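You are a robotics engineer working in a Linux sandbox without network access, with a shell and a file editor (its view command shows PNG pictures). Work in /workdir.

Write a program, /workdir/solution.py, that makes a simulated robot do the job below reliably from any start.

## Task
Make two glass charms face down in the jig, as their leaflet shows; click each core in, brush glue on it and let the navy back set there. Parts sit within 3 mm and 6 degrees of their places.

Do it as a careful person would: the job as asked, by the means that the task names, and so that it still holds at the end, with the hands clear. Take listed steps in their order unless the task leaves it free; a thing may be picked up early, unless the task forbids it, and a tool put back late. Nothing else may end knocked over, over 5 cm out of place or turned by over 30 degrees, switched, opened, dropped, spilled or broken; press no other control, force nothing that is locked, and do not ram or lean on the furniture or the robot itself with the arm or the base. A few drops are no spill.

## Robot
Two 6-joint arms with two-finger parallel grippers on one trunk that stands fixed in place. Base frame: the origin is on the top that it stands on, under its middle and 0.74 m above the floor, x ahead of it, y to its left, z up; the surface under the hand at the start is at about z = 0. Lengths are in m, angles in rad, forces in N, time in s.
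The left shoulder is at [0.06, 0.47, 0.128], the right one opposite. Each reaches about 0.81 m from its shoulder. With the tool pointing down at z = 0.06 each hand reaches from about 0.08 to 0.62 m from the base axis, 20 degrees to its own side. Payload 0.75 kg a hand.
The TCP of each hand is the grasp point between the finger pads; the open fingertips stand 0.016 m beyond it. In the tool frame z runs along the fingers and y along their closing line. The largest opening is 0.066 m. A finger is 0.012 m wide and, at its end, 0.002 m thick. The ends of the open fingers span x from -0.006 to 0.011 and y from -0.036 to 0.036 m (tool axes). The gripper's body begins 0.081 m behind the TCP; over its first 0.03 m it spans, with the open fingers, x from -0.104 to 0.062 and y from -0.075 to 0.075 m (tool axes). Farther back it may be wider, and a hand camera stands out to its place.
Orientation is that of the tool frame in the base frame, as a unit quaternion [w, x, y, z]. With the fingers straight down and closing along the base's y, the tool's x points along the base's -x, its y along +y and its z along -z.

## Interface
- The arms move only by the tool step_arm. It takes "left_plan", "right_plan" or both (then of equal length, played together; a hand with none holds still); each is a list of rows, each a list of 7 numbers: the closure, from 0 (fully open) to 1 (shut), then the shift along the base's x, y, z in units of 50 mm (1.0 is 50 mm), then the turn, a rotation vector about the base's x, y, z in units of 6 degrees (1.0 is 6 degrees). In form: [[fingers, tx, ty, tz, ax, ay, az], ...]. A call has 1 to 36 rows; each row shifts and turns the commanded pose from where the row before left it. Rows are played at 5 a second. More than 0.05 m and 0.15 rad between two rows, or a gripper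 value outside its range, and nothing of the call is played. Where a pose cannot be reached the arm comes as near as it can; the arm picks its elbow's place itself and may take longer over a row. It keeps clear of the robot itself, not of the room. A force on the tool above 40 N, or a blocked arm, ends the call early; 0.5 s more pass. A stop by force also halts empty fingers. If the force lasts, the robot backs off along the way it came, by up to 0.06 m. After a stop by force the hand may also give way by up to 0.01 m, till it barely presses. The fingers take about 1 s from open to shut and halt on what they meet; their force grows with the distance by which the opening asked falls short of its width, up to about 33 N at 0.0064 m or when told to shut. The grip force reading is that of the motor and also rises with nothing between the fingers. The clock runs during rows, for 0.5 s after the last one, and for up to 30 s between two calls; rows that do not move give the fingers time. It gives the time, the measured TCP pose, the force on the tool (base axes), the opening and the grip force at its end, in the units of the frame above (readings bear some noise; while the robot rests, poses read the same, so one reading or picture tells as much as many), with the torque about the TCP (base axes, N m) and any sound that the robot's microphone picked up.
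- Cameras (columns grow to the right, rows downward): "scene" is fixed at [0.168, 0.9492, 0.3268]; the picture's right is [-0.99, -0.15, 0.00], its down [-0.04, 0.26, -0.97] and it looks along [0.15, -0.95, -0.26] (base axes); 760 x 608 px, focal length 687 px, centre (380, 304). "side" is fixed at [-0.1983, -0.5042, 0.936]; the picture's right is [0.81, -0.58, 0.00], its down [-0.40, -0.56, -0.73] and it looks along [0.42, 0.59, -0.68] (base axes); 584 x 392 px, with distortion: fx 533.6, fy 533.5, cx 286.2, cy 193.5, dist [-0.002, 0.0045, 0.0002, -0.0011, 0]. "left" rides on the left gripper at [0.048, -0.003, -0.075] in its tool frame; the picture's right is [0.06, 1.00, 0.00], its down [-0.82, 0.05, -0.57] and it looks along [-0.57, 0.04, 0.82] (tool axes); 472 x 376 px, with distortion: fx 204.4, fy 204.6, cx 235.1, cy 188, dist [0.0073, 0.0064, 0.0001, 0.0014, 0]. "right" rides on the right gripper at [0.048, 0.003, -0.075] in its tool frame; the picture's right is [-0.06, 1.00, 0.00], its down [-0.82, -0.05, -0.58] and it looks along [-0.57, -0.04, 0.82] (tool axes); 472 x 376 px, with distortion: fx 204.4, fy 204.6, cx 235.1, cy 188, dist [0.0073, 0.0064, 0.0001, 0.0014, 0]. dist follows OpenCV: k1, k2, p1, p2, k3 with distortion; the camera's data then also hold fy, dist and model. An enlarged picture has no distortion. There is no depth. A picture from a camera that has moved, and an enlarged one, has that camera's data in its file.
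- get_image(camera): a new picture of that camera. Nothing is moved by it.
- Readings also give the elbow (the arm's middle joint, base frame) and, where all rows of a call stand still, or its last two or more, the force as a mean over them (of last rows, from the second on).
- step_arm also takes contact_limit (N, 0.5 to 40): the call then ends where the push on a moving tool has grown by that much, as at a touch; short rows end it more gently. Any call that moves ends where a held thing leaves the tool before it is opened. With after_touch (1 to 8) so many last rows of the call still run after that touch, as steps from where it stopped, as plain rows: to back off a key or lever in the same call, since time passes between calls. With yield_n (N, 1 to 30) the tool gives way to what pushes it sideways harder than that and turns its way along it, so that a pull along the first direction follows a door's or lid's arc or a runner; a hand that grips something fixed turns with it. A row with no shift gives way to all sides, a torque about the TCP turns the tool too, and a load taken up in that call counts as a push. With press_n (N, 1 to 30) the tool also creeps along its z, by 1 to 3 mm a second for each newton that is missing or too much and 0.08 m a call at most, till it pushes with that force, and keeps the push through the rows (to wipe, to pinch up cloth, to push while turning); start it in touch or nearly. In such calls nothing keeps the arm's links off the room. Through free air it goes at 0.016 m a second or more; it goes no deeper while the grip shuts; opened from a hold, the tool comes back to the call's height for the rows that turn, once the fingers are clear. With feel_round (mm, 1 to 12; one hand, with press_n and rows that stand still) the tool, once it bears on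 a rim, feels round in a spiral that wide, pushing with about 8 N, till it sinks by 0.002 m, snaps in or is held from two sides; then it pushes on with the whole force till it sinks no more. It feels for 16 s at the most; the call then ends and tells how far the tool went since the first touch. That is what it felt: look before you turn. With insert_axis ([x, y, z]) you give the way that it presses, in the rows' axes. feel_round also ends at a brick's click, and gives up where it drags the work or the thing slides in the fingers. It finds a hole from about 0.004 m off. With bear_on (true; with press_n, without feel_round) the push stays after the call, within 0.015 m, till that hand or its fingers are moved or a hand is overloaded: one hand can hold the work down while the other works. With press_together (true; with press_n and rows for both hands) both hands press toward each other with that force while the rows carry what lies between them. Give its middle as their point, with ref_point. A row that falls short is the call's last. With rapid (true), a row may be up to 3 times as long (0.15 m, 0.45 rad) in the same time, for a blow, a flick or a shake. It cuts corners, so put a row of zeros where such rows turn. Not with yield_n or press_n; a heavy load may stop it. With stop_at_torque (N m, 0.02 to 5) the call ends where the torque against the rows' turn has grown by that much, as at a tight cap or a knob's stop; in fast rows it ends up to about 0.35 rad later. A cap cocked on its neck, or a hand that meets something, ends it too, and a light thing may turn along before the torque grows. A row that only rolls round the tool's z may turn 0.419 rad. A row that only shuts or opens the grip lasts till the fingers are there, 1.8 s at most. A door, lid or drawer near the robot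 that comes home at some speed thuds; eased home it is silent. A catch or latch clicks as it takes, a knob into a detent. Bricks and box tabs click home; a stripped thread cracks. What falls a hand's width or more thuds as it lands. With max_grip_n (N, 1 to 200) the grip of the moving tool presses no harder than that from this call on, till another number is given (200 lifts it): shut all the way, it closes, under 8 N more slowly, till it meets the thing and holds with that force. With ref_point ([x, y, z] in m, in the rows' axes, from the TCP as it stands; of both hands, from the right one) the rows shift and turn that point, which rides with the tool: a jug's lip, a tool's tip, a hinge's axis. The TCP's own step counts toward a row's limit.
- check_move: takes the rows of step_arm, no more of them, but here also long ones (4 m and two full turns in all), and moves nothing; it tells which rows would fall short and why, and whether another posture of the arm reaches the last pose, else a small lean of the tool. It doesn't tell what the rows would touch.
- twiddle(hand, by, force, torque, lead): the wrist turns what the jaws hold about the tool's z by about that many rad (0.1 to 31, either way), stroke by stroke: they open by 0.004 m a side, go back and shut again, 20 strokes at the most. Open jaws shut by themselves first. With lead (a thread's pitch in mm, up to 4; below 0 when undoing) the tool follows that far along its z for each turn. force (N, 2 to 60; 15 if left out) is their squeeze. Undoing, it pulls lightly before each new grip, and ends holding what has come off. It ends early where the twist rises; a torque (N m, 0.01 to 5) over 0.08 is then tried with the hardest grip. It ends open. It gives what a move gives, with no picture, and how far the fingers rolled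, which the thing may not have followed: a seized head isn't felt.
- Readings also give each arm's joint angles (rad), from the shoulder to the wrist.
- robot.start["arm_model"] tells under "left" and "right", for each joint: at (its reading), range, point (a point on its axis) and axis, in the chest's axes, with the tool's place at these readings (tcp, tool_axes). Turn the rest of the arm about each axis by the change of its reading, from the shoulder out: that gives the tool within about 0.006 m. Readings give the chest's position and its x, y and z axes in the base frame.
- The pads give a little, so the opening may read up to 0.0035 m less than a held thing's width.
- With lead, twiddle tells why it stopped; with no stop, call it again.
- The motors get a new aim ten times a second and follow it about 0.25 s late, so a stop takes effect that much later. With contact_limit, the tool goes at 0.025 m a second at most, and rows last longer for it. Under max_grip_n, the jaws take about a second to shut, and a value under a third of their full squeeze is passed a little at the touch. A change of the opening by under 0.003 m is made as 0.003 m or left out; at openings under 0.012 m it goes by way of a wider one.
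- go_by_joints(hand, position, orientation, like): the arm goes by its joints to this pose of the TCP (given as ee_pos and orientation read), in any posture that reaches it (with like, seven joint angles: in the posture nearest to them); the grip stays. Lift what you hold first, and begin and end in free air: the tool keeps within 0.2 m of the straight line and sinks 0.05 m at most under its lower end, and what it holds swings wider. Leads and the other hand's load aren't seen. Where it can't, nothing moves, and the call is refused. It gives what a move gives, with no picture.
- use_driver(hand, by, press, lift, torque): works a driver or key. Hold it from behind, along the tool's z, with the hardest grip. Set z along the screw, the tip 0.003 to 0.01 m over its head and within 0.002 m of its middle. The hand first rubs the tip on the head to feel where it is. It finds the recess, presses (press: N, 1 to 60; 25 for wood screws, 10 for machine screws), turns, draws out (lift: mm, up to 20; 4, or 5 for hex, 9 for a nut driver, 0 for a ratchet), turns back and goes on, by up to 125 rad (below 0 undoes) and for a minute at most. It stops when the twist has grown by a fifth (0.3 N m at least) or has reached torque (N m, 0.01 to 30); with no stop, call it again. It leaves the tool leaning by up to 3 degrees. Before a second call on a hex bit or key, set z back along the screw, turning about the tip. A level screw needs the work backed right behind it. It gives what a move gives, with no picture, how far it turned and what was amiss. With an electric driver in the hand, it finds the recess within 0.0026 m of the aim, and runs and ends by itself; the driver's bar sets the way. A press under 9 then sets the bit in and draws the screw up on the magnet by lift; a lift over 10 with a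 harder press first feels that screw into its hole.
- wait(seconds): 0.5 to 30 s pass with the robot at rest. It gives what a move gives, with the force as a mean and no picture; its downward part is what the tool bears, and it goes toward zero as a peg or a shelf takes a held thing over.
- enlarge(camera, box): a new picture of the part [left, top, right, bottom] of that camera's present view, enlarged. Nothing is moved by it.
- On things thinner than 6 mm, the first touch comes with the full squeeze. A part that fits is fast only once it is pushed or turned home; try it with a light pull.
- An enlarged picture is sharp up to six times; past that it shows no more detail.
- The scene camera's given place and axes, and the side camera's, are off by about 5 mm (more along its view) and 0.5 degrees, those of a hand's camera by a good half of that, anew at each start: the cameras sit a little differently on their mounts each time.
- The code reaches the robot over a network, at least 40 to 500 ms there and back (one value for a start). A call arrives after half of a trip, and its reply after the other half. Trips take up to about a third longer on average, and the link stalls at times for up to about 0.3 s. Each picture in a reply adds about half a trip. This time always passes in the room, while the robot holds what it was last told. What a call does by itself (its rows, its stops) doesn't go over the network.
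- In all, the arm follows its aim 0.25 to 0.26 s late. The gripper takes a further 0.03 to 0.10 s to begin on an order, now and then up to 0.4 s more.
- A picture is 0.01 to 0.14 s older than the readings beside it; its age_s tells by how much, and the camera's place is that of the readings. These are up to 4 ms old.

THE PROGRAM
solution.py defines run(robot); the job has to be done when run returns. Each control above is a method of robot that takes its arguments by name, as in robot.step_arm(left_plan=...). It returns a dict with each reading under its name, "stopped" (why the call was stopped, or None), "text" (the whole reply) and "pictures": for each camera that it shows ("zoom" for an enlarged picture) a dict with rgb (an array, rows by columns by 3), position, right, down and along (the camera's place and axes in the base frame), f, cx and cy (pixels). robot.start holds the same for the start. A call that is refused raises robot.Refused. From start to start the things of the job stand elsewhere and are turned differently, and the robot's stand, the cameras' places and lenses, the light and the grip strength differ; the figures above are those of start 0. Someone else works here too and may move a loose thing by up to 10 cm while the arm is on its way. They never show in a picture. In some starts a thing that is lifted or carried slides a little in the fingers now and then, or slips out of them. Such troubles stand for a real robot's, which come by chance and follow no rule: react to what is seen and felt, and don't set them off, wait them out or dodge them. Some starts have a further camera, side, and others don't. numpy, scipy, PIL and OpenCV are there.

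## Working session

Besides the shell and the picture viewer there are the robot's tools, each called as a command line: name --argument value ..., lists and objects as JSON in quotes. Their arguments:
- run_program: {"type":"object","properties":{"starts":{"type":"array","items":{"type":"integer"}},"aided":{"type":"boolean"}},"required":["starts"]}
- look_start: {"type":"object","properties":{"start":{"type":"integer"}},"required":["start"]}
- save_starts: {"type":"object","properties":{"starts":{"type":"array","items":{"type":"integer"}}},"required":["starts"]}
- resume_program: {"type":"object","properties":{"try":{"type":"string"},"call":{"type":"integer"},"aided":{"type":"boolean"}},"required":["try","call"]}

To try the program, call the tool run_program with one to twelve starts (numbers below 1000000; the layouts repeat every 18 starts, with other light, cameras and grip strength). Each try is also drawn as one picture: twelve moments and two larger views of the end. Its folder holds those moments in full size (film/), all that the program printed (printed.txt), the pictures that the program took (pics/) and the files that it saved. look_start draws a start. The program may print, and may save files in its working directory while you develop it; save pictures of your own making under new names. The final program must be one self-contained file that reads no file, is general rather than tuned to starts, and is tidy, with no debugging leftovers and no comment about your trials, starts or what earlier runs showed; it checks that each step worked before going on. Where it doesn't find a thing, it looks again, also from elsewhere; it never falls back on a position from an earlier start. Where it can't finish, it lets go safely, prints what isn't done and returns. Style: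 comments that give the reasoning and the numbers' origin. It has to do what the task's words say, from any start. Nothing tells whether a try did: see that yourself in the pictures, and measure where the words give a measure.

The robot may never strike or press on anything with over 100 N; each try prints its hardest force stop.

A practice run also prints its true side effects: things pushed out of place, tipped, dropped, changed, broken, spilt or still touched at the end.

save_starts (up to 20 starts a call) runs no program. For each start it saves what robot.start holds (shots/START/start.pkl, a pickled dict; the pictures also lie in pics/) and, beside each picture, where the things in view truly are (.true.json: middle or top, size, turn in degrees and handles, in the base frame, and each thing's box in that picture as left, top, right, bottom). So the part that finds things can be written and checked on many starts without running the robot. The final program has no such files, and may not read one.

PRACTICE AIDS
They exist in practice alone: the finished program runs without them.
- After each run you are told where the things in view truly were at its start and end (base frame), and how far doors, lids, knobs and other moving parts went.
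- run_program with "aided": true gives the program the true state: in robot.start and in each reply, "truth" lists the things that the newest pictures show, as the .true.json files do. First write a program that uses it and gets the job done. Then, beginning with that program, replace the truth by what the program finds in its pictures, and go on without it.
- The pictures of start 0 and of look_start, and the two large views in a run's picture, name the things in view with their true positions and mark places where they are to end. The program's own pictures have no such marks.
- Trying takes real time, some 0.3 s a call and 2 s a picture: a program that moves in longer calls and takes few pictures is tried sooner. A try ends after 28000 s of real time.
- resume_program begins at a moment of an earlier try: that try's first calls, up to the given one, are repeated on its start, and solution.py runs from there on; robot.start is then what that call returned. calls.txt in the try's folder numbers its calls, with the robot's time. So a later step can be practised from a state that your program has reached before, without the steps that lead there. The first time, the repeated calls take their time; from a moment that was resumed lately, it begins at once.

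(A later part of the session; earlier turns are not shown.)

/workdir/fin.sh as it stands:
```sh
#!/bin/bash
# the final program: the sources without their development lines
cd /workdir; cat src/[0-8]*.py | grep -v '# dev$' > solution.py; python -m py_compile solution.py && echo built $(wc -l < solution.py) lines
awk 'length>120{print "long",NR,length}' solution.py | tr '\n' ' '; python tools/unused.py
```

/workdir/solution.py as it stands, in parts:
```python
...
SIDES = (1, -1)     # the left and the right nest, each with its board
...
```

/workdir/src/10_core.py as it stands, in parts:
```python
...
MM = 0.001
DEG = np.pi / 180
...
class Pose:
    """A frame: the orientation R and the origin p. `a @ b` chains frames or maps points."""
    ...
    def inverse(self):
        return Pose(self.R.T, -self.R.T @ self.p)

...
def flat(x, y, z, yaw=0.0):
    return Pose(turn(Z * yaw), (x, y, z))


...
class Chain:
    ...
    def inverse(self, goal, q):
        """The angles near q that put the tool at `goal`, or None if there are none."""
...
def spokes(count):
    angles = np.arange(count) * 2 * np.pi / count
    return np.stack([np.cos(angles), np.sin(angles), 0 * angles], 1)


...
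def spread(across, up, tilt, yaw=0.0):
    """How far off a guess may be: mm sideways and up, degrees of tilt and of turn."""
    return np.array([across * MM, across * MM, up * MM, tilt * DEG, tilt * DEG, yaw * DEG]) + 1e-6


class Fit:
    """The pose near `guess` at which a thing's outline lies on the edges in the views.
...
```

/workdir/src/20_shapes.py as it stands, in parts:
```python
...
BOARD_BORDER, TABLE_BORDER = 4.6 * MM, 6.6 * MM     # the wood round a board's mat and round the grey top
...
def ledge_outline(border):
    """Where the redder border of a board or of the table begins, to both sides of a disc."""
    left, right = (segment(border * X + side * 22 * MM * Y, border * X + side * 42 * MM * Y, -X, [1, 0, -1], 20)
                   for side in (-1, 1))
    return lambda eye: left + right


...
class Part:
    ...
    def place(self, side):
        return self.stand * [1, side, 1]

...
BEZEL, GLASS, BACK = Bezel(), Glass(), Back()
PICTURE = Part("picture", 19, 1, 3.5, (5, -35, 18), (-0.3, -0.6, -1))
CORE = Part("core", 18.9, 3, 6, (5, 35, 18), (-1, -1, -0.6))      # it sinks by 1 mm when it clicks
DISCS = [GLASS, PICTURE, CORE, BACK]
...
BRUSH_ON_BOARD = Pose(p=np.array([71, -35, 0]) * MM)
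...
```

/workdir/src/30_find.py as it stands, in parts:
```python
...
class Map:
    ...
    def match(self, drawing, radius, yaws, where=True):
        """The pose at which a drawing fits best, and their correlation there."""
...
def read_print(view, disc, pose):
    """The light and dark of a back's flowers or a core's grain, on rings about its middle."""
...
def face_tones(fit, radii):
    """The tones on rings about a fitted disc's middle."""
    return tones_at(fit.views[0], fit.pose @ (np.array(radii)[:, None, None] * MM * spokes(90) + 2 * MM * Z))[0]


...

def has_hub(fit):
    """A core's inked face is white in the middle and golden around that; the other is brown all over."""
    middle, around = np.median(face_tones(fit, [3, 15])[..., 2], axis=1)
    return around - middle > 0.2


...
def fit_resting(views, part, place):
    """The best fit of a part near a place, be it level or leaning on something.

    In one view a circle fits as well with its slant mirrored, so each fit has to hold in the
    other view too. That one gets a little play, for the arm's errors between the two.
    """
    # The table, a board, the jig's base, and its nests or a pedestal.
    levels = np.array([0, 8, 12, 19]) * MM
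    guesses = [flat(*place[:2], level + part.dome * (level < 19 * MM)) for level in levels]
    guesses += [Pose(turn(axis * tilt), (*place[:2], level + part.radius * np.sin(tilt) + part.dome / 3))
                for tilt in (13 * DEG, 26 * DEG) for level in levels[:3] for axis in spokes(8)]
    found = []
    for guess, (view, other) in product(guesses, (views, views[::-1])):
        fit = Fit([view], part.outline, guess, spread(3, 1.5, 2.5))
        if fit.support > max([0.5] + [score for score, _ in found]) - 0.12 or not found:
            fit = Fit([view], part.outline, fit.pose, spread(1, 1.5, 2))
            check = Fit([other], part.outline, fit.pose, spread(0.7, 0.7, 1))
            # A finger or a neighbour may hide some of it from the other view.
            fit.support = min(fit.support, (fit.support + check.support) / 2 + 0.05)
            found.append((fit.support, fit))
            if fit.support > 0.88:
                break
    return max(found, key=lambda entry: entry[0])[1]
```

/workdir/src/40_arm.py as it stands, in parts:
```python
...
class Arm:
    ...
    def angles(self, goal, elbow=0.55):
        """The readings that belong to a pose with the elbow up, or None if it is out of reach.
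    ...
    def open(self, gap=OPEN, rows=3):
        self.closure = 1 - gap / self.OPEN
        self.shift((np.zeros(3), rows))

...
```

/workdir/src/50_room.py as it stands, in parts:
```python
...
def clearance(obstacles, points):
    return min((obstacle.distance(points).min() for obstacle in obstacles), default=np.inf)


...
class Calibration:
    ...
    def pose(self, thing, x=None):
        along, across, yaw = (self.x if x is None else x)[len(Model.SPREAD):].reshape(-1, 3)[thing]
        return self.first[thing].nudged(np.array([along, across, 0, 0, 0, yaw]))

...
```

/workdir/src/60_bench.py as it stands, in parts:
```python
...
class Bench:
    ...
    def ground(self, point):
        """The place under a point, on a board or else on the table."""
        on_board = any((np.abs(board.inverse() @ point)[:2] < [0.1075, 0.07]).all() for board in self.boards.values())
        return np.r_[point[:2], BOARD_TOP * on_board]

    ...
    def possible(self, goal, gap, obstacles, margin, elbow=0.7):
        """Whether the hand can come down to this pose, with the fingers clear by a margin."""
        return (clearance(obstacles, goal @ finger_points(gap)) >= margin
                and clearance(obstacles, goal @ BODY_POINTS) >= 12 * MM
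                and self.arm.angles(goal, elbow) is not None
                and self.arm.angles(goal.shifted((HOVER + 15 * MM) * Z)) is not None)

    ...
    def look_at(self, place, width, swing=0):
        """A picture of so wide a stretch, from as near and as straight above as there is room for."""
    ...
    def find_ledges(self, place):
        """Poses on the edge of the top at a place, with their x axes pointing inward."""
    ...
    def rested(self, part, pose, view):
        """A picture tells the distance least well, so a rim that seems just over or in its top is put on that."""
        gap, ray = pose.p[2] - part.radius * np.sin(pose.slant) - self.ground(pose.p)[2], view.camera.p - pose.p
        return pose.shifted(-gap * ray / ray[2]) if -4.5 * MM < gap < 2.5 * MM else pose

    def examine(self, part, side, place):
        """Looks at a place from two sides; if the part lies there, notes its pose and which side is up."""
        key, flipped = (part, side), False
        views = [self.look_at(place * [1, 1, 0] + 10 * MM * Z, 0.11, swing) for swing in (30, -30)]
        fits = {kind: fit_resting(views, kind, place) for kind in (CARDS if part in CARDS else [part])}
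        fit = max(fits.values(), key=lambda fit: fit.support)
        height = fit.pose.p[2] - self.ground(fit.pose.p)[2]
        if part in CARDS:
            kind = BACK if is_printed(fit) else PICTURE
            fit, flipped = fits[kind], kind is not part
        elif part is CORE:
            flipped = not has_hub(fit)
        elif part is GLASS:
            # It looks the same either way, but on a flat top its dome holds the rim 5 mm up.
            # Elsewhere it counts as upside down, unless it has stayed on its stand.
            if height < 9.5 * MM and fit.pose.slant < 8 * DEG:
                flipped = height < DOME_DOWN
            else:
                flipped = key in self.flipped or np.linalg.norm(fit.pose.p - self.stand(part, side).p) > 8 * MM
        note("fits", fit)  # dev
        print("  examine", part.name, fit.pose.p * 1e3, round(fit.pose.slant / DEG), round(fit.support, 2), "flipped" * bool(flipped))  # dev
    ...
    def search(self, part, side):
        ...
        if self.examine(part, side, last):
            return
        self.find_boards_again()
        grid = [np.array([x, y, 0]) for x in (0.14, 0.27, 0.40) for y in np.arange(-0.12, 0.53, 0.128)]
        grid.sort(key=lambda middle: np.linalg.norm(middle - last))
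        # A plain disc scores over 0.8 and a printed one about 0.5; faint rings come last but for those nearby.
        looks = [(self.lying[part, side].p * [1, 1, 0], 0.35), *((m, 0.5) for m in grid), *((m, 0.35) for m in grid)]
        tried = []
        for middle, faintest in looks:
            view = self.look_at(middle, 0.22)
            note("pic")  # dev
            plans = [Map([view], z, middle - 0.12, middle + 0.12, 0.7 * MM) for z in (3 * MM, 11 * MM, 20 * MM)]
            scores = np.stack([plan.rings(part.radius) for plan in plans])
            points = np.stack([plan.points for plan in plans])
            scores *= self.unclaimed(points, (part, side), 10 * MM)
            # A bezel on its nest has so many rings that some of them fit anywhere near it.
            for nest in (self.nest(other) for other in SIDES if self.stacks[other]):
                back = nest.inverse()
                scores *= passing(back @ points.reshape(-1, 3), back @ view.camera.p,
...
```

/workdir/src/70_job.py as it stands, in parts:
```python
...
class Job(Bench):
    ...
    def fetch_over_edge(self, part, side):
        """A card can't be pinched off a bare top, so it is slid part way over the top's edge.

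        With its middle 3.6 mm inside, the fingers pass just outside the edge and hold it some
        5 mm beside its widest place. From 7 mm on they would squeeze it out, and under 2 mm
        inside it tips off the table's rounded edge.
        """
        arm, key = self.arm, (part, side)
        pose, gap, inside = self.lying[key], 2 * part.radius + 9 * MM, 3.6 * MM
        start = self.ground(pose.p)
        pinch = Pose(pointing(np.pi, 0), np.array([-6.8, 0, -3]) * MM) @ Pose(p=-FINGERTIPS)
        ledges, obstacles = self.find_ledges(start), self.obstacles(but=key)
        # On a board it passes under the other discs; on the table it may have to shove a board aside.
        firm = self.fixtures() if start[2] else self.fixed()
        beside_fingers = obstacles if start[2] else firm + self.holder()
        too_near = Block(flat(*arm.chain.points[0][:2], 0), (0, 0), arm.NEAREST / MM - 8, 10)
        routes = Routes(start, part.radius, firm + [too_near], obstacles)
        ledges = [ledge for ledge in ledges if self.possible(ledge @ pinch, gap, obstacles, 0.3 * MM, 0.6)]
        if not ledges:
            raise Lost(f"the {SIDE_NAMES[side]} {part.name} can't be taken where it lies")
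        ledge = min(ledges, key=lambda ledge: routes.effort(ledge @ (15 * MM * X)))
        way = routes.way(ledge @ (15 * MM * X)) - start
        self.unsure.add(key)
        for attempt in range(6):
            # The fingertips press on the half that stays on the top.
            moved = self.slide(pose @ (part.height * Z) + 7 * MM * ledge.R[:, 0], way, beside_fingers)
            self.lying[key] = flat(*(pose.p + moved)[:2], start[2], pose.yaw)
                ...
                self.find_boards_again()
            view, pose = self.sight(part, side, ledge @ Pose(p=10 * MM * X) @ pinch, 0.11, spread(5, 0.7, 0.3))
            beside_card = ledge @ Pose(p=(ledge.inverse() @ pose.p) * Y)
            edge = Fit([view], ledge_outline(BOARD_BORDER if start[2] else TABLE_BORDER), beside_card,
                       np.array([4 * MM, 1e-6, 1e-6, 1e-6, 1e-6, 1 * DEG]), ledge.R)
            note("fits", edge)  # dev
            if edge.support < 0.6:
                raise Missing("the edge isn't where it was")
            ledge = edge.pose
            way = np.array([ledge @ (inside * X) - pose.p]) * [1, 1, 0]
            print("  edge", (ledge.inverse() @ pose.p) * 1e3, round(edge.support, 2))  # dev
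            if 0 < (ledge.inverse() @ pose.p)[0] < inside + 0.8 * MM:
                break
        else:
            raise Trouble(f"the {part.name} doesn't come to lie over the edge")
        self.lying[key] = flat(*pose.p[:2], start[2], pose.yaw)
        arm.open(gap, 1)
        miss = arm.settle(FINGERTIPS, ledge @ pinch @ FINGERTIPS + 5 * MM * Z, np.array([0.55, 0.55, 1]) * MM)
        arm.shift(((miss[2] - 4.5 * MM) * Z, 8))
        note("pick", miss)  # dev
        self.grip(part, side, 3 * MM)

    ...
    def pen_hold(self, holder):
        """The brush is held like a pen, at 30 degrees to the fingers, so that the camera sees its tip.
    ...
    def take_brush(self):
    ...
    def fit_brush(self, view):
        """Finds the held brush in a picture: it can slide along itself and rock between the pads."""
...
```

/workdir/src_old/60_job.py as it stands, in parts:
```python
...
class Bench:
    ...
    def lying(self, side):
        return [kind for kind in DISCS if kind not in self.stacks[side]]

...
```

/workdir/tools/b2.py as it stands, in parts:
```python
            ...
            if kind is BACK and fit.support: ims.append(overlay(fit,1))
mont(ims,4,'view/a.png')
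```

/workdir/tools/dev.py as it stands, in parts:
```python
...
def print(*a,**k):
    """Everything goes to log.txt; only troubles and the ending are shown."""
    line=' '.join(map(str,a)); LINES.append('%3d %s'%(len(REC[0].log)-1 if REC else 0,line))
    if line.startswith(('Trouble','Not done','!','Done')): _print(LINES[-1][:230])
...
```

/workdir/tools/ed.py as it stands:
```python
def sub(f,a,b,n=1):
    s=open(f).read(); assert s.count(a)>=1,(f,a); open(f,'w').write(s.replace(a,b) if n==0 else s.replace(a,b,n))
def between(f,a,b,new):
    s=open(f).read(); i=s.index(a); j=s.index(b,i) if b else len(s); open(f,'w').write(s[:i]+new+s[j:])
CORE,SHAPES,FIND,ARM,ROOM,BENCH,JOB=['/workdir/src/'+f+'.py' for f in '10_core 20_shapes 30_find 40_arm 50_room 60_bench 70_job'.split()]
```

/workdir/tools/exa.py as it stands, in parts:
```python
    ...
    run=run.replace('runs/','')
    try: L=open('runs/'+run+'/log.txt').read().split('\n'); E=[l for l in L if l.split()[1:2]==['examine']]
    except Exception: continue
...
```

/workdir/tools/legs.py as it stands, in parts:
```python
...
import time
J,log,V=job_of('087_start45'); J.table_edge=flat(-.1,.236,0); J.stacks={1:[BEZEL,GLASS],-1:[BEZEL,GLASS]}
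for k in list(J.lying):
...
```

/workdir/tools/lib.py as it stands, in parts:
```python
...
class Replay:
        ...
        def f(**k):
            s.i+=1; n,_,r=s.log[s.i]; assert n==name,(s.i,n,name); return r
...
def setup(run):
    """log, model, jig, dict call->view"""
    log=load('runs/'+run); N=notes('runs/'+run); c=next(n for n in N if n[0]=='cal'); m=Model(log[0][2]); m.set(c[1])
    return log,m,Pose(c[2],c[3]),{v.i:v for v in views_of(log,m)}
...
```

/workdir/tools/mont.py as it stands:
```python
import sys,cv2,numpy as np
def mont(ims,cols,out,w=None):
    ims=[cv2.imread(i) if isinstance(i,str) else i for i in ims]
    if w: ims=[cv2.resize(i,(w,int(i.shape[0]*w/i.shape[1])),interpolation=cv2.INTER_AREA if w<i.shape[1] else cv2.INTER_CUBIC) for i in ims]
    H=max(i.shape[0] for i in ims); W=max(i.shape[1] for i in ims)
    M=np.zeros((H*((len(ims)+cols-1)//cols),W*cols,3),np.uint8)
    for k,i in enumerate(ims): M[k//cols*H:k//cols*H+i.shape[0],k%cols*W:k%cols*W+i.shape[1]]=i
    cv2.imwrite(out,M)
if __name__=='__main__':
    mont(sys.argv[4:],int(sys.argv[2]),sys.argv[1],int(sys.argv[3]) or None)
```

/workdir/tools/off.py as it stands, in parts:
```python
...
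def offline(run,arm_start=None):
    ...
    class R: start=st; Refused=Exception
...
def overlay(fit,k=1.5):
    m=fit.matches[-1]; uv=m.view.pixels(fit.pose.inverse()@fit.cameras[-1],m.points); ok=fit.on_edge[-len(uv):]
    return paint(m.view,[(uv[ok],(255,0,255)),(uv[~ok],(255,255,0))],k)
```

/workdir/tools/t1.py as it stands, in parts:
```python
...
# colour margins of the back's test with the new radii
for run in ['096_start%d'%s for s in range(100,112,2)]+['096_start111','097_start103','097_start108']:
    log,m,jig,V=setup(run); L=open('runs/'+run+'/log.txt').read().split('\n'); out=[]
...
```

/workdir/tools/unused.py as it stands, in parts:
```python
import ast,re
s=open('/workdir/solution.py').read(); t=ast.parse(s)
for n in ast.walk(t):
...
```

```bash
cd /workdir && sed -i 's/            if fit.support > 0.88:/            if fit.support > 0.92:/' src/30_find.py && grep none /tmp/exa.txt | awk -F'|' '{split($2,a," "); split($3,b," "); if (a[1]>0.6||b[1]>0.6) print}' | cut -c1-90; echo; grep beze /tmp/exa.txt | grep -v none | awk -F'|' '{split($2,a," "); split($3,b," "); if (a[1]<0.85||b[1]<0.85) print}'| cut -c1-90; grep -c beze /tmp/exa.txt
cat > tools/b4.py <<'E'
from off import *
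J,V,N=offline('102_start70'); arm=J.arm; ims=[]
v=V(408); fit=Fit([v],BACK.outline,J.lying[BACK,1],spread(2.5,.7,.7)); J.prints[BACK]=read_print(v,BACK,fit.pose)
J.stacks={s:[BEZEL,GLASS,PICTURE,CORE] for s in SIDES}
J.lying={k:p for k,p in J.lying.items() if k[0] is BACK}; J.lying[BACK,1]=flat(.32,.335,.02,-1)
for pair in ((664,667),(849,851),(853,855)):
    it=iter(pair); J.look_at=lambda *a:V(next(it)); P=[]
    for i in pair:
        v=V(i); c=v.camera; d=c.R@np.r_[(v.size/2-v.centre)/v.f,1]; P.append(c.p+d*(.01-c.p[2])/d[2])
    print(pair,np.array(P)*1e3,J.examine(BACK,1,np.mean(P,0)))
E
python tools/b4.py
```

```text
08745 134 glas | 0.96 s 2 z 4.9  1s | 0.80 s 2 z 4.9  2s | none
08745 138 glas | 0.75 s 0 z 5.7  2s | 0.68 s31 z20.0  3s | none
08745 142 glas | 0.68 s28 z21.4  2s | 0.71 s 9 z18.3  4s | none
08745 146 glas | 0.73 s 8 z13.9  2s | 0.69 s14 z21.4  4s | none
08745 152 glas | 0.66 s27 z19.2  2s | 0.69 s28 z10.7  3s | none
08745 249 pict | 1.00 s 1 z21.4  2s | 1.00 s 0 z21.0  1s | none
08745 261 pict | 0.93 s 6 z 3.0  1s | 0.85 s 6 z22.8  4s | none
08745 267 pict | 0.90 s 0 z17.4  2s | 0.91 s 0 z17.5  1s | none
08745 273 pict | 1.00 s 1 z21.7  1s | 1.00 s 0 z21.2  1s | none
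08748 225 pict | 0.96 s 2 z 7.4  2s | 1.00 s 3 z24.8  2s | none
08845 201 glas | 0.72 s 5 z 2.6  2s | 0.70 s 4 z 3.2  3s | none
08845 543 pict | 0.82 s 8 z-6.9  2s | 0.82 s 8 z-6.9  3s | none
08845 547 pict | 1.00 s36 z21.2  2s | 1.00 s 0 z21.3  1s | none
096109 42 beze | 0.70 s 4 z-0.3  4s | 0.54 s 0 z 0.4  4s | none

0947 71 beze | 0.81 s 0 z 7.7  4s | 0.81 s 0 z 7.7  4s | t0 z8 d13
096108 72 beze | 0.93 s 0 z 0.1  2s | 0.52 s 0 z 0.1  6s | t0 z0 d14
63
  examine back [311.83 350.63   7.25] 0 0.86 
  print 0.96 94
(664, 667) [[311.65 351.97  10.  ]
 [311.25 351.7   10.  ]] True
  examine back [ 340.8  -167.02    5.62] 23 0.51 
  print 0.12 -169
(849, 851) [[ 334.18 -168.06   10.  ]
 [ 334.59 -168.86   10.  ]] False
  examine back [ 366.76 -222.03   20.12] 31 0.83 flipped
(853, 855) [[ 367.84 -218.77   10.  ]
 [ 366.88 -217.34   10.  ]] True
```

```bash
cd /workdir && cat > tools/b5.py <<'E'
from off import *
def spreadof(fit):
    t=face_tones(fit,[4,8,12,16]).reshape(-1,3); return np.subtract(*np.percentile(t,[90,10],0)).round(2)
for run,cases in (('087_start35',(166,261,376)),('087_start45',(277,249,261,267)),('087_start48',(164,229,225,389,541)),('088_start45',(448,551,543,547)),('087_start6',(158,247,294)),('096_start111',(385,400)),('096_start108',(72,))):
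    log,m,jig,V=setup(run); L=open('runs/'+run+'/log.txt').read().split('\n')
    for i in cases:
        name=[l.split()[2] for l in L if l.split()[:2]==[str(i),'examine']][0]; part={p.name:p for p in [BEZEL]+DISCS}[name]
        views=[V[k] for k in V if k<=i][-2:]; P=[]
        for v in views:
            c=v.camera; d=c.R@np.r_[(v.size/2-v.centre)/v.f,1]; P.append(c.p+d*(.01-c.p[2])/d[2])
        fit=fit_resting(views,part,np.mean(P,0)); print(run,i,name,round(fit.support,2),fit.pose.p*1e3,spreadof(fit))
        if part is BEZEL: mont([overlay(Fit([v],part.outline,fit.pose,spread(.7,.7,1)),1) for v in views],2,'view/a.png')
J,V,N=offline('102_start70'); fit=fit_resting([V(853),V(855)],PICTURE,np.array([.367,-.218,0])); print(fit.support,spreadof(fit))
E
python tools/b5.py
```

```text
087_start35 166 picture 1.0 [306.51 385.42  19.65] [0.32 0.04 0.06]
087_start35 261 picture 1.0 [362.62  22.06   9.16] [0.5  0.03 0.07]
087_start35 376 picture 1.0 [379.69   8.91   9.18] [0.19 0.03 0.05]
087_start45 277 picture 1.0 [233.9  435.95   1.54] [0.25 0.01 0.07]
087_start45 249 picture 1.0 [253.68 370.07  20.98] [0.7  0.2  0.78]
087_start45 261 picture 0.85 [291.62 199.92  22.78] [0.41 0.09 0.21]
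087_start45 267 picture 0.99 [339.56 317.9   20.05] [0.87 0.13 0.15]
087_start48 164 picture 1.0 [348.67 318.55  20.55] [0.17 0.01 0.01]
087_start48 229 picture 1.0 [223.23 170.31   1.16] [0.18 0.01 0.02]
087_start48 225 picture 1.0 [291.8  123.12  24.83] [0.28 0.1  0.22]
087_start48 389 picture 1.0 [176.16 121.27   1.13] [0.22 0.01 0.02]
087_start48 541 core 0.93 [338.9  221.95   8.79] [0.65 0.2  0.82]
088_start45 448 picture 1.0 [410.77 299.32   0.99] [0.05 0.01 0.02]
088_start45 551 picture 1.0 [180.52 415.63   1.21] [0.03 0.01 0.02]
088_start45 543 picture 0.82 [181.15 347.66  -6.93] [1.44 0.48 0.31]
088_start45 547 picture 1.0 [253.88 370.05  21.26] [0.73 0.21 0.83]
087_start6 158 picture 1.0 [274.21 301.56  19.61] [0.1  0.02 0.04]
087_start6 247 picture 1.0 [248.37  -8.67  18.59] [0.29 0.02 0.05]
087_start6 294 core 1.0 [273.3  371.49  19.65] [0.71 0.23 0.81]
096_start111 385 core 0.96 [305.82  61.79   5.08] [0.79 0.21 0.77]
096_start111 400 core 0.94 [306.11  61.6    2.71] [1.06 0.28 0.76]
096_start108 72 bezel 0.52 [203.43 107.7    0.05] [0.69 0.03 0.06]
0.8333333333333334 [0.72 0.21 0.24]
```

View /workdir/view/a.png

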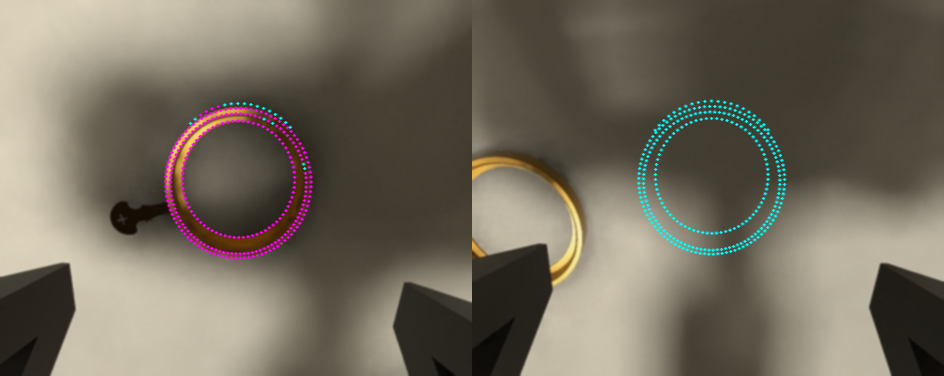

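```bash
cd /workdir && cat > tools/e105.py <<'E'
from ed import *
sub(FIND,'''def has_hub(fit):''','''def is_even(fit):
    """Shadows aside, plain card's redness and yellowness spread by 0.1 at most; other round things' by 0.3 or more."""
    low, high = np.percentile(face_tones(fit, [4, 8, 12, 16])[..., 1:], [15, 85], axis=(0, 1))
    return (high - low).sum() < 0.18


def has_hub(fit):''')
sub(BENCH,'''            fit, flipped = fits[kind], kind is not part
''','''            fit, flipped = fits[kind], kind is not part
            if kind is PICTURE and not is_even(fit):
                return False
''')
sub(JOB,'''        ledges = [ledge for ledge in ledges if self.possible(ledge @ pinch, gap, obstacles, 0.3 * MM, 0.6)]
''','''        # It is first brought to 15 mm inside, so it needs room there too.
        waiting = 15 * MM * X + 2 * MM * Z + (part.radius + 2 * MM) * spokes(24)
        ledges = [ledge for ledge in ledges if clearance(firm, ledge @ waiting) > 0
                  and self.possible(ledge @ pinch, gap, obstacles, 0.3 * MM, 0.6)]
''')
sub(BENCH,'''        for middle, faintest in looks:
            view = self.look_at(middle, 0.22)
''','''        for count, (middle, faintest) in enumerate(looks):
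            if count == len(grid) + 1:
                tried = []      # in the second round each place gets another chance
            view = self.look_at(middle, 0.22)
''')
E
python tools/e105.py; cat > tools/b6.py <<'E'
from off import *
J,V,N=offline('102_start70'); arm=J.arm; ims=[]
for i in (564,576,616,634):
    v=V(i); c=v.camera; d=c.R@np.r_[(v.size/2-v.centre)/v.f,1]; p=c.p+d*(.008-c.p[2])/d[2]
    fit=max((Fit([v],BACK.outline,flat(*(p+o)),spread(5,.7,.3)) for o in spokes(4)*.006),key=lambda f:f.support); pose=J.rested(BACK,fit.pose,v)
    ledge=min(J.find_ledges(J.ground(pose.p)),key=lambda l:np.linalg.norm(l.p-pose.p))
    edge=Fit([v],ledge_outline(BOARD_BORDER),ledge@Pose(p=(ledge.inverse()@pose.p)*Y),np.array([4*MM,1e-6,1e-6,1e-6,1e-6,1*DEG]),ledge.R)
    print(i,round(fit.support,2),pose.p*1e3,round(edge.support,2),edge.pose.inverse()@pose.p*1e3,ledge.inverse()@edge.pose.p*1e3)
    ims.append(overlay(edge,1))
mont(ims,4,'view/a.png')
E
python tools/b6.py; awk '$1>=505 && $1<=600' runs/102_start70/calls.txt | awk '{printf "%s:%s%s ", $1,$2,($4=="step_arm"?"":"*")}'; grep -h -A2 "  edge \[" runs/0[5-9]*_start*/log.txt | grep -B2 -A0 "pick\|Trouble" | awk '/edge \[/{e=$0} /pick/{print e, "||", $0} /Trouble/{print "   ", $0}' | cut -c1-110 | tail -32
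```

```text
564 0.88 [298.35 341.15   8.02] 1.0 [ 4.09 -0.    0.02] [ 5.24 -3.1  -0.  ]
576 0.89 [302.53 354.59   8.01] 1.0 [16.48 -0.09  0.01] [ 6.87 -4.45  0.  ]
616 0.89 [301.59 352.8    8.02] 1.0 [15.23 -0.03  0.02] [ 6.18 -3.89 -0.  ]
634 0.88 [299.48 340.11   8.01] 1.0 [ 2.89 -0.    0.01] [ 5.66 -4.42 -0.  ]
505:1281.1 506:1284.0 507:1284.9 508:1289.6 509:1289.8* 510:1291.8 511:1296.5 512:1301.2 513:1305.9 514:1308.2 515:1311.9 516:1313.0 517:1315.3 518:1317.0 519:1320.9 520:1321.1* 521:1323.7 522:1323.9* 523:1329.3 524:1329.5* 525:1331.1 526:1331.3* 527:1333.6 528:1333.8* 529:1335.5 530:1335.6* 531:1337.1 532:1337.2* 533:1339.7 534:1339.8* 535:1345.5 536:1345.7* 537:1348.7 538:1348.8* 539:1351.5 540:1351.6* 541:1359.3 542:1361.2 543:1362.2 544:1366.8 545:1371.5 546:1376.2 547:1379.8 548:1381.2 549:1382.8 550:1384.2 551:1385.7 552:1387.2 553:1388.7 554:1391.0 555:1392.7 556:1395.7 557:1396.6 558:1401.3 559:1401.5* 560:1406.3 561:1409.6 562:1410.5 563:1415.2 564:1419.9 565:1424.6 566:1428.1 567:1429.8 568:1431.3 569:1432.8 570:1434.3 571:1436.6 572:1438.3 573:1441.5 574:1442.3 575:1447.0 576:1447.2* 577:1449.4 578:1454.1 579:1458.8 580:1463.5 581:1465.8 582:1467.5 583:1469.8 584:1473.5 585:1474.6 586:1476.7 587:1478.8 588:1479.0* 589:1481.6 590:1481.8* 591:1487.8 592:1488.0* 593:1489.7 594:1489.8* 595:1492.1 596:1492.3* 597:1493.9 598:1494.1* 599:1495.5 600:1495.7* 335   edge [3.02 0.   0.05] 1.0 || 339    pick [-0.13 -0.3   0.56]
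531   edge [ 1.9  -0.    0.05] 1.0 || 535    pick [ 0.3  -0.43 -0.3 ]
240   edge [1.84 0.01 0.06] 1.0 || 246    pick [-0.04  0.3  -0.02]
258   edge [1.74 0.   0.07] 1.0 || 264    pick [ 0.11  0.3  -0.1 ]
 60   edge [2.53 0.   0.06] 1.0 ||  67    pick [-0.37  0.37  0.33]
535   edge [2.43 0.   0.05] 1.0 || 539    pick [-0.05  0.27 -0.38]
302   edge [2.82 0.   0.05] 1.0 || 307    pick [ 0.22 -0.29 -0.2 ]
459   edge [2.94 0.   0.06] 1.0 || 464    pick [-0.1  -0.15  0.41]
275   edge [ 2.71 -0.    0.1 ] 1.0 || 281    pick [-0.07 -0.39 -0.09]
262   edge [3.   0.   0.08] 1.0 || 270    pick [ 0.05  0.24 -0.4 ]
    273 Trouble: the held thing has left the fingers.
273   edge [3.25 0.   0.09] 1.0 || 277    pick [-0.26 -0.16  0.46]
531   edge [ 2.96 -0.    0.01] 1.0 || 536    pick [-0.33 -0.24 -0.5 ]
475   edge [ 2.45 -0.    0.02] 1.0 || 481    pick [ 0.36 -0.16 -0.49]
    492 Trouble: the back needs another grip.
609   edge [ 2.95 -0.    0.04] 1.0 || 617    pick [-0.38 -0.21 -0.12]
    629 Trouble: the back needs another grip.
487   edge [2.51 0.   0.04] 1.0 || 493    pick [0.13 0.17 0.68]
    504 Trouble: the back needs another grip.
589   edge [3.83 0.   0.01] 1.0 || 594    pick [ 0.49 -0.27  0.06]
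    596 Trouble: the held thing has left the fingers.
672   edge [4.05 0.   0.01] 1.0 || 678    pick [-0.55 -0.04 -0.24]
    682 Trouble: the held thing has left the fingers.
```

View /workdir/view/a.png

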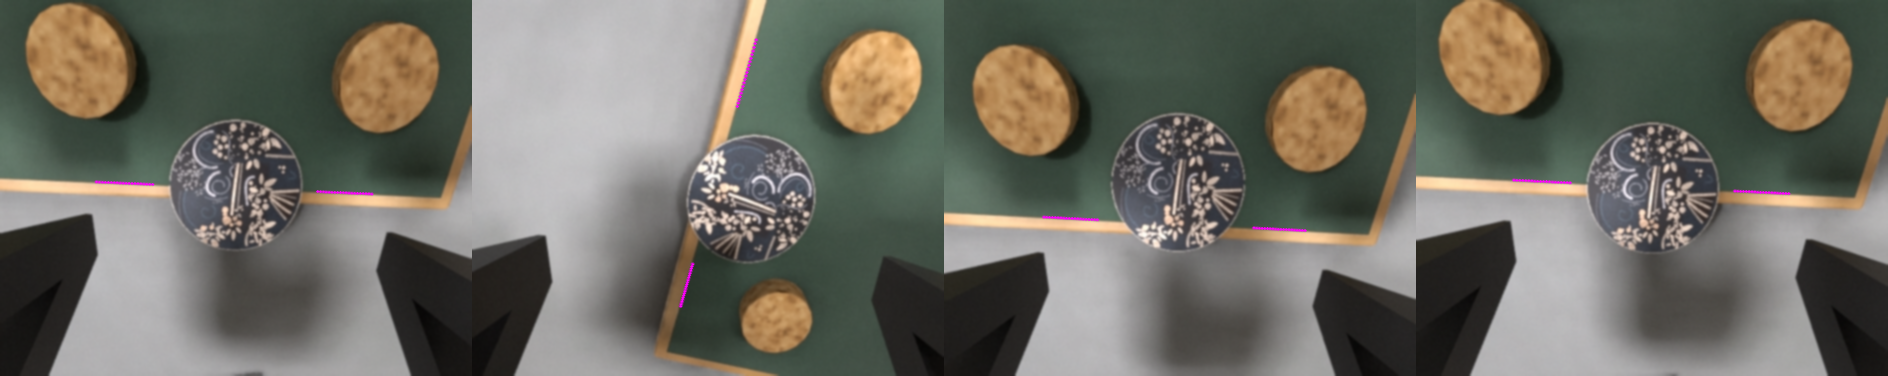

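```bash
cd /workdir && python - <<'E'
import glob,re
for f in sorted(glob.glob('runs/0[5-9]*_start*/log.txt')):
    L=open(f).read().split('\n'); table=False; seq=[]
    for k,l in enumerate(L):
        if 'table edge' in l: table=int(l.split()[0])
        m=re.match(r'\s*(\d+)\s+edge \[\s*(-?[\d.]+)',l)
        if m:
            seq.append(float(m[2])); i=int(m[1])
            if 'pick' in L[k+1]:
                nxt=[x for x in L[k+2:k+8] if 'Trouble' in x and int(x.split()[0])<int(L[k+1].split()[0])+8]
                print(f[5:16],'table' if table and i-table<110 else 'board',seq,L[k+1].split()[0],nxt[0][:40] if nxt else ''); seq=[]
            elif 'Trouble' in L[k+1]: print(f[5:16],seq,L[k+1]); seq=[]
E
```

```text
060_start34 table [15.0, 3.02] 339 
060_start37 table [12.82, 1.9] 535 
060_start38 board [17.27, 1.84] 246 
060_start41 board [15.17, 1.74] 264 
076_start51 board [15.25, 2.53] 67 
080_start37 table [14.21, 2.43] 539 
087_start48 table [12.02, 2.82] 307 
087_start48 table [12.11, 2.94] 464 
090_start3/ table [17.66, 2.71] 281 
090_start35 table [8.39, 3.0] 270 273 Trouble: the held thing has left the
090_start45 table [22.91, 3.25] 277 
092_start80 board [18.18, 2.96] 536 
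097_start10 table [13.54, 2.45] 481 
097_start10 table [14.1, 2.95] 617 
097_start10 table [14.92, 2.51] 493 
097_start10 table [12.7, 3.83] 594 596 Trouble: the held thing has left the
097_start10 table [13.49, 4.05] 678 682 Trouble: the held thing has left the
```

```bash
cd /workdir && cat > tools/e106.py <<'E'
from ed import *
sub(JOB,'''        With its middle 3.6 mm inside, the fingers pass just outside the edge and hold it some
        5 mm beside its widest place. From 7 mm on they would squeeze it out, and under 2 mm
        inside it tips off the table's rounded edge.
''','''        With its middle 3 mm inside, the fingers pass just outside the edge and hold it some
        4 mm beside its widest place. From 5 mm on they squeeze it out, and under 2 mm inside
        it tips off the table's rounded edge.
''')
sub(JOB,"pose, gap, inside = self.lying[key], 2 * part.radius + 9 * MM, 3.6 * MM","pose, gap = self.lying[key], 2 * part.radius + 9 * MM")
sub(JOB,'''            ledge = edge.pose
            way = np.array([ledge @ (inside * X) - pose.p]) * [1, 1, 0]
''','''            ledge, inside = edge.pose, (edge.pose.inverse() @ pose.p)[0]
''')
sub(JOB,'''            if 0 < (ledge.inverse() @ pose.p)[0] < inside + 0.8 * MM:
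                break
''','''            if 0 < inside < 3.4 * MM:
                break
            # A long slide ends about 1 mm too far, and a short one falls short.
            way = np.array([ledge @ ((3.5 if inside > 6 * MM else 2.4) * MM * X) - pose.p]) * [1, 1, 0]
''')
E
python tools/e106.py; ls runs | head -12; ls runs/001_start0/pics runs/002_start0/pics 2>/dev/null | grep png | head -30; ls pics | head
```

```text
002_start1
003_start4
003_start6
004_start0
005_start0
006_start3
007_start6
008_start0
008_start1
008_start14
008_start6
009_start0
```

```bash
cd /workdir && ls runs/002_start1/pics runs/003_start4/pics | grep png | tr '\n' ' '; ls runs/002_start1; python tools/mont.py view/a.png 4 440 $(ls runs/002_start1/pics/*zoom.png | head -8)
```

```text
000_left.png 000_right.png 000_scene.png 000_side.png 000_left.png 000_right.png 000_scene.png 000_side.png 001_zoom.png 002_zoom.png 003_zoom.png 004_zoom.png 005_zoom.png picsls: cannot access 'runs/002_start1/pics/*zoom.png': No such file or directory
Traceback (most recent call last):
  File "/workdir/tools/mont.py", line 10, in <module>
    mont(sys.argv[4:],int(sys.argv[2]),sys.argv[1],int(sys.argv[3]) or None)
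    ~~~~^^^^^^^^^^^^^^^^^^^^^^^^^^^^^^^^^^^^^^^^^^^^^^^^^^^^^^^^^^^^^^^^^^^^
  File "/workdir/tools/mont.py", line 5, in mont
    H=max(i.shape[0] for i in ims); W=max(i.shape[1] for i in ims)
ValueError: max() iterable argument is empty
```

View /workdir/view/a.png

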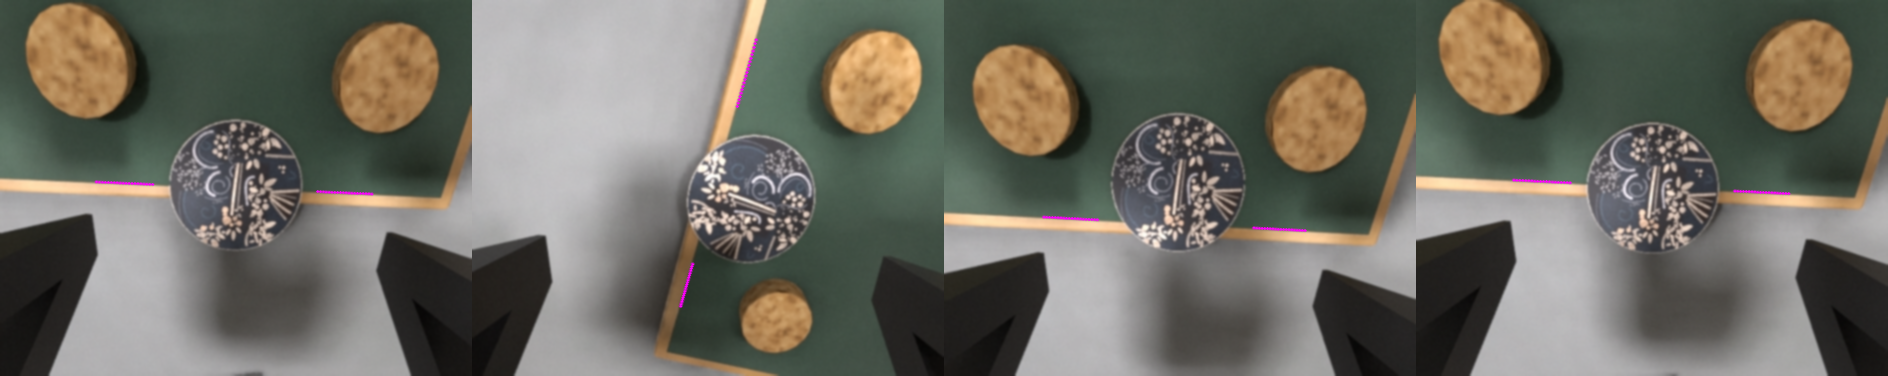

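```bash
cd /workdir && python tools/mont.py view/a.png 3 600 runs/003_start4/pics/00[1-5]_zoom.png
```

```text
(no output)
```

View /workdir/view/a.png

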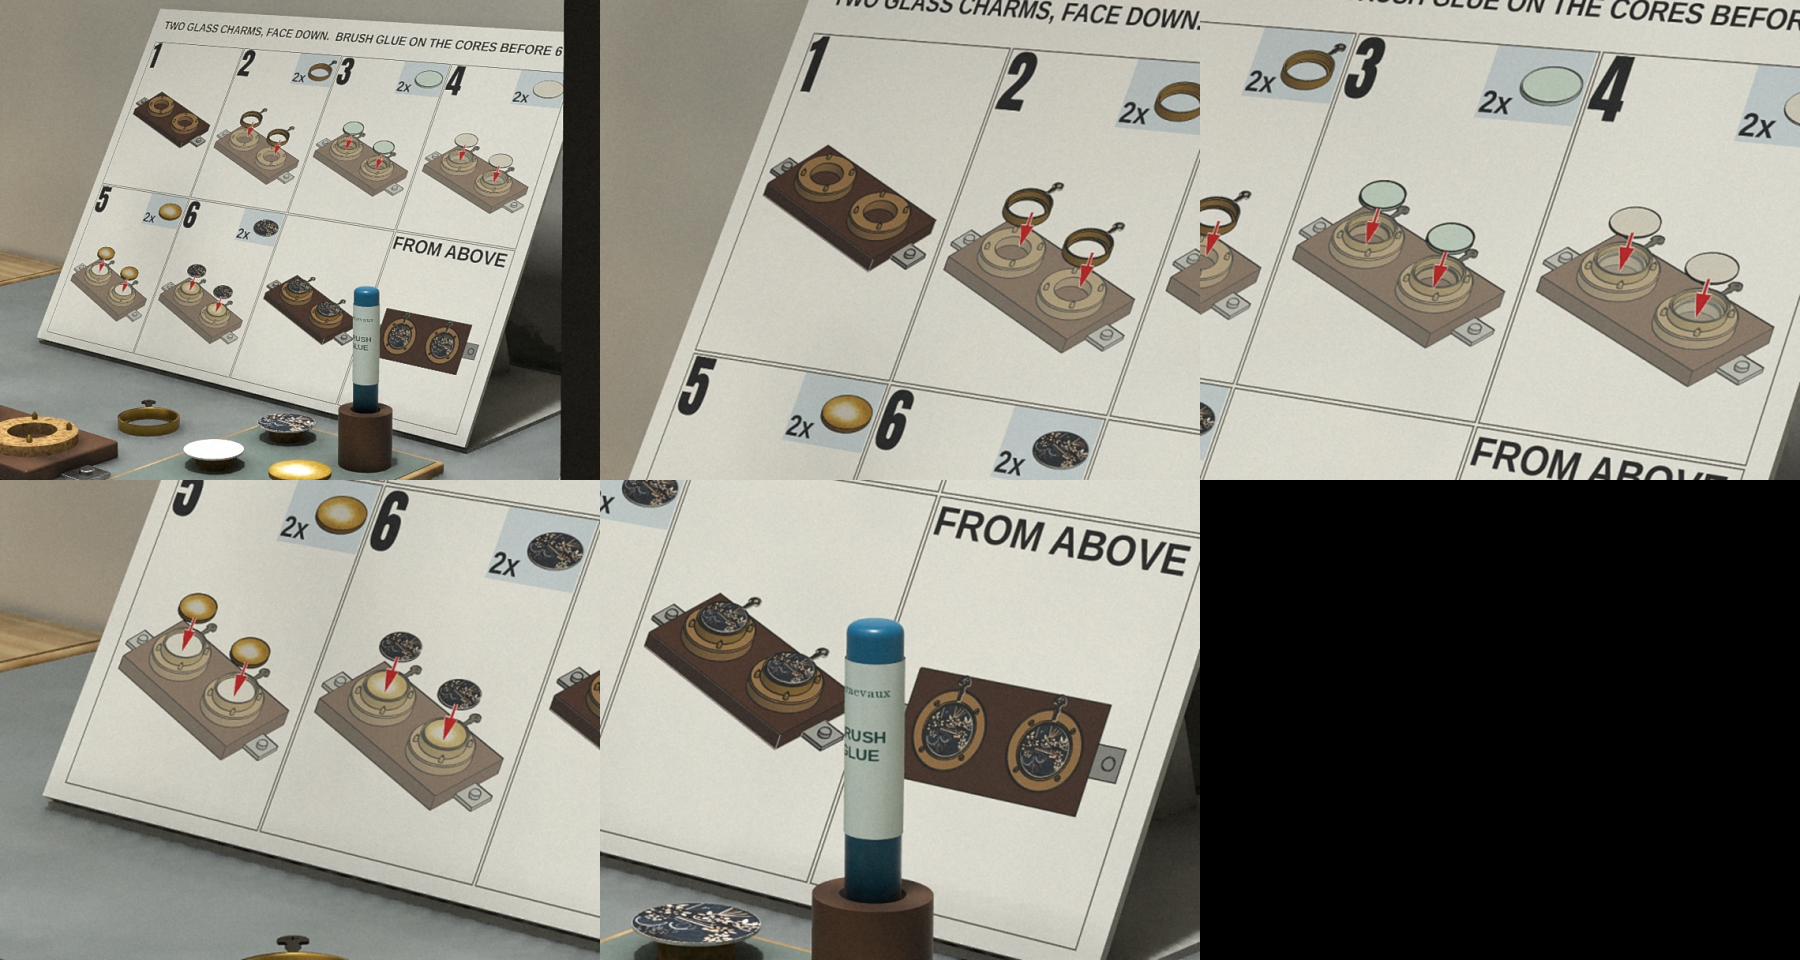

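```bash
cd /workdir && cat > tools/e107.py <<'E'
from ed import *
between(FIND,'''    found = []
    for guess, (view, other)''',None,'''    best = None
    for guess, (view, other) in product(guesses, (views, views[::-1])):
        fit = Fit([view], part.outline, guess, spread(3, 1.5, 2.5))
        if best is None or fit.support > max(best.support, 0.5) - 0.12:
            fit = Fit([view], part.outline, fit.pose, spread(1, 1.5, 2))
            check = Fit([other], part.outline, fit.pose, spread(0.7, 0.7, 1))
            # A finger or a neighbour may hide some of it from the other view.
            fit.support = min(fit.support, (fit.support + check.support) / 2 + 0.05)
            if best is None or fit.support > best.support:
                best = fit
        if best.support > 0.92:
            break
    return best
''')
E
python tools/e107.py; cat > tools/b7.py <<'E'
from off import *
import sys
run,cases=sys.argv[1],eval(sys.argv[2])
J,V,N=offline(run); arm=J.arm
for stand,helds in cases:
    v=V(stand,.05); arm.look=lambda *a:v
    J.hover=lambda g:None; arm.shift=lambda *a,**k:None; arm.rise=lambda *a:None
    def settle(point,place,within):
        R=J.pen_hold(J.boards[-1]@BRUSH_ON_BOARD); arm.q=arm.angles(Pose(R,place-R@point))
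    arm.settle=settle; arm.shut=lambda f:setattr(arm,'gap',.015)
    J.take_brush()
    for h in helds: J.fit_brush(V(h,.0145))
E
python tools/b7.py 102_start84 "[(360,[371,394,398]),(447,[458,461,487])]" & python tools/b7.py 102_start87 "[(434,[444,447,471,475])]" > /tmp/x; wait; cat /tmp/x; python tools/b4.py; ./fin.sh
```

```text
  brush lean 35
  holder [ 0.2  -0.21 -0.79] 0.93
  standing 0.91 1
  brush tip moved [ 1.92 -0.2  -0.59] 0.84
  brush tip moved [0.06 0.22 3.58] 0.92
  brush tip moved [-0.12  0.07 -0.35] 0.99
  brush lean 35
  holder [-0.43  0.52 -0.68] 0.9
  standing 0.86 4
  brush tip moved [1.69 1.25 1.04] 0.95
  brush tip moved [ 0.06 -0.13  0.05] 0.79
  brush tip moved [-0.07 -0.22 -0.08] 0.99
  brush lean 30
  holder [ 0.18  1.72 -1.  ] 0.91
  standing 0.83 2
  brush tip moved [ 2.41  1.82 -0.86] 0.93
  brush tip moved [ 0.06 -0.1  -0.56] 0.87
  brush tip moved [ 0.17 -0.75 -0.34] 0.79
  brush tip moved [-0.08 -0.01  0.01] 0.87
  examine back [311.83 350.63   7.25] 0 0.86 
  print 0.96 94
(664, 667) [[311.65 351.97  10.  ]
 [311.25 351.7   10.  ]] True
  examine back [ 340.8  -167.02    5.62] 23 0.51 
  print 0.12 -169
(849, 851) [[ 334.18 -168.06   10.  ]
 [ 334.59 -168.86   10.  ]] False
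(853, 855) [[ 367.84 -218.77   10.  ]
 [ 366.88 -217.34   10.  ]] False
built 2400 lines
unused local board_outline {'eye'}
unused local rim_outline {'eye'}
unused local outline {'eye'}
unused attrs set()
False False
```

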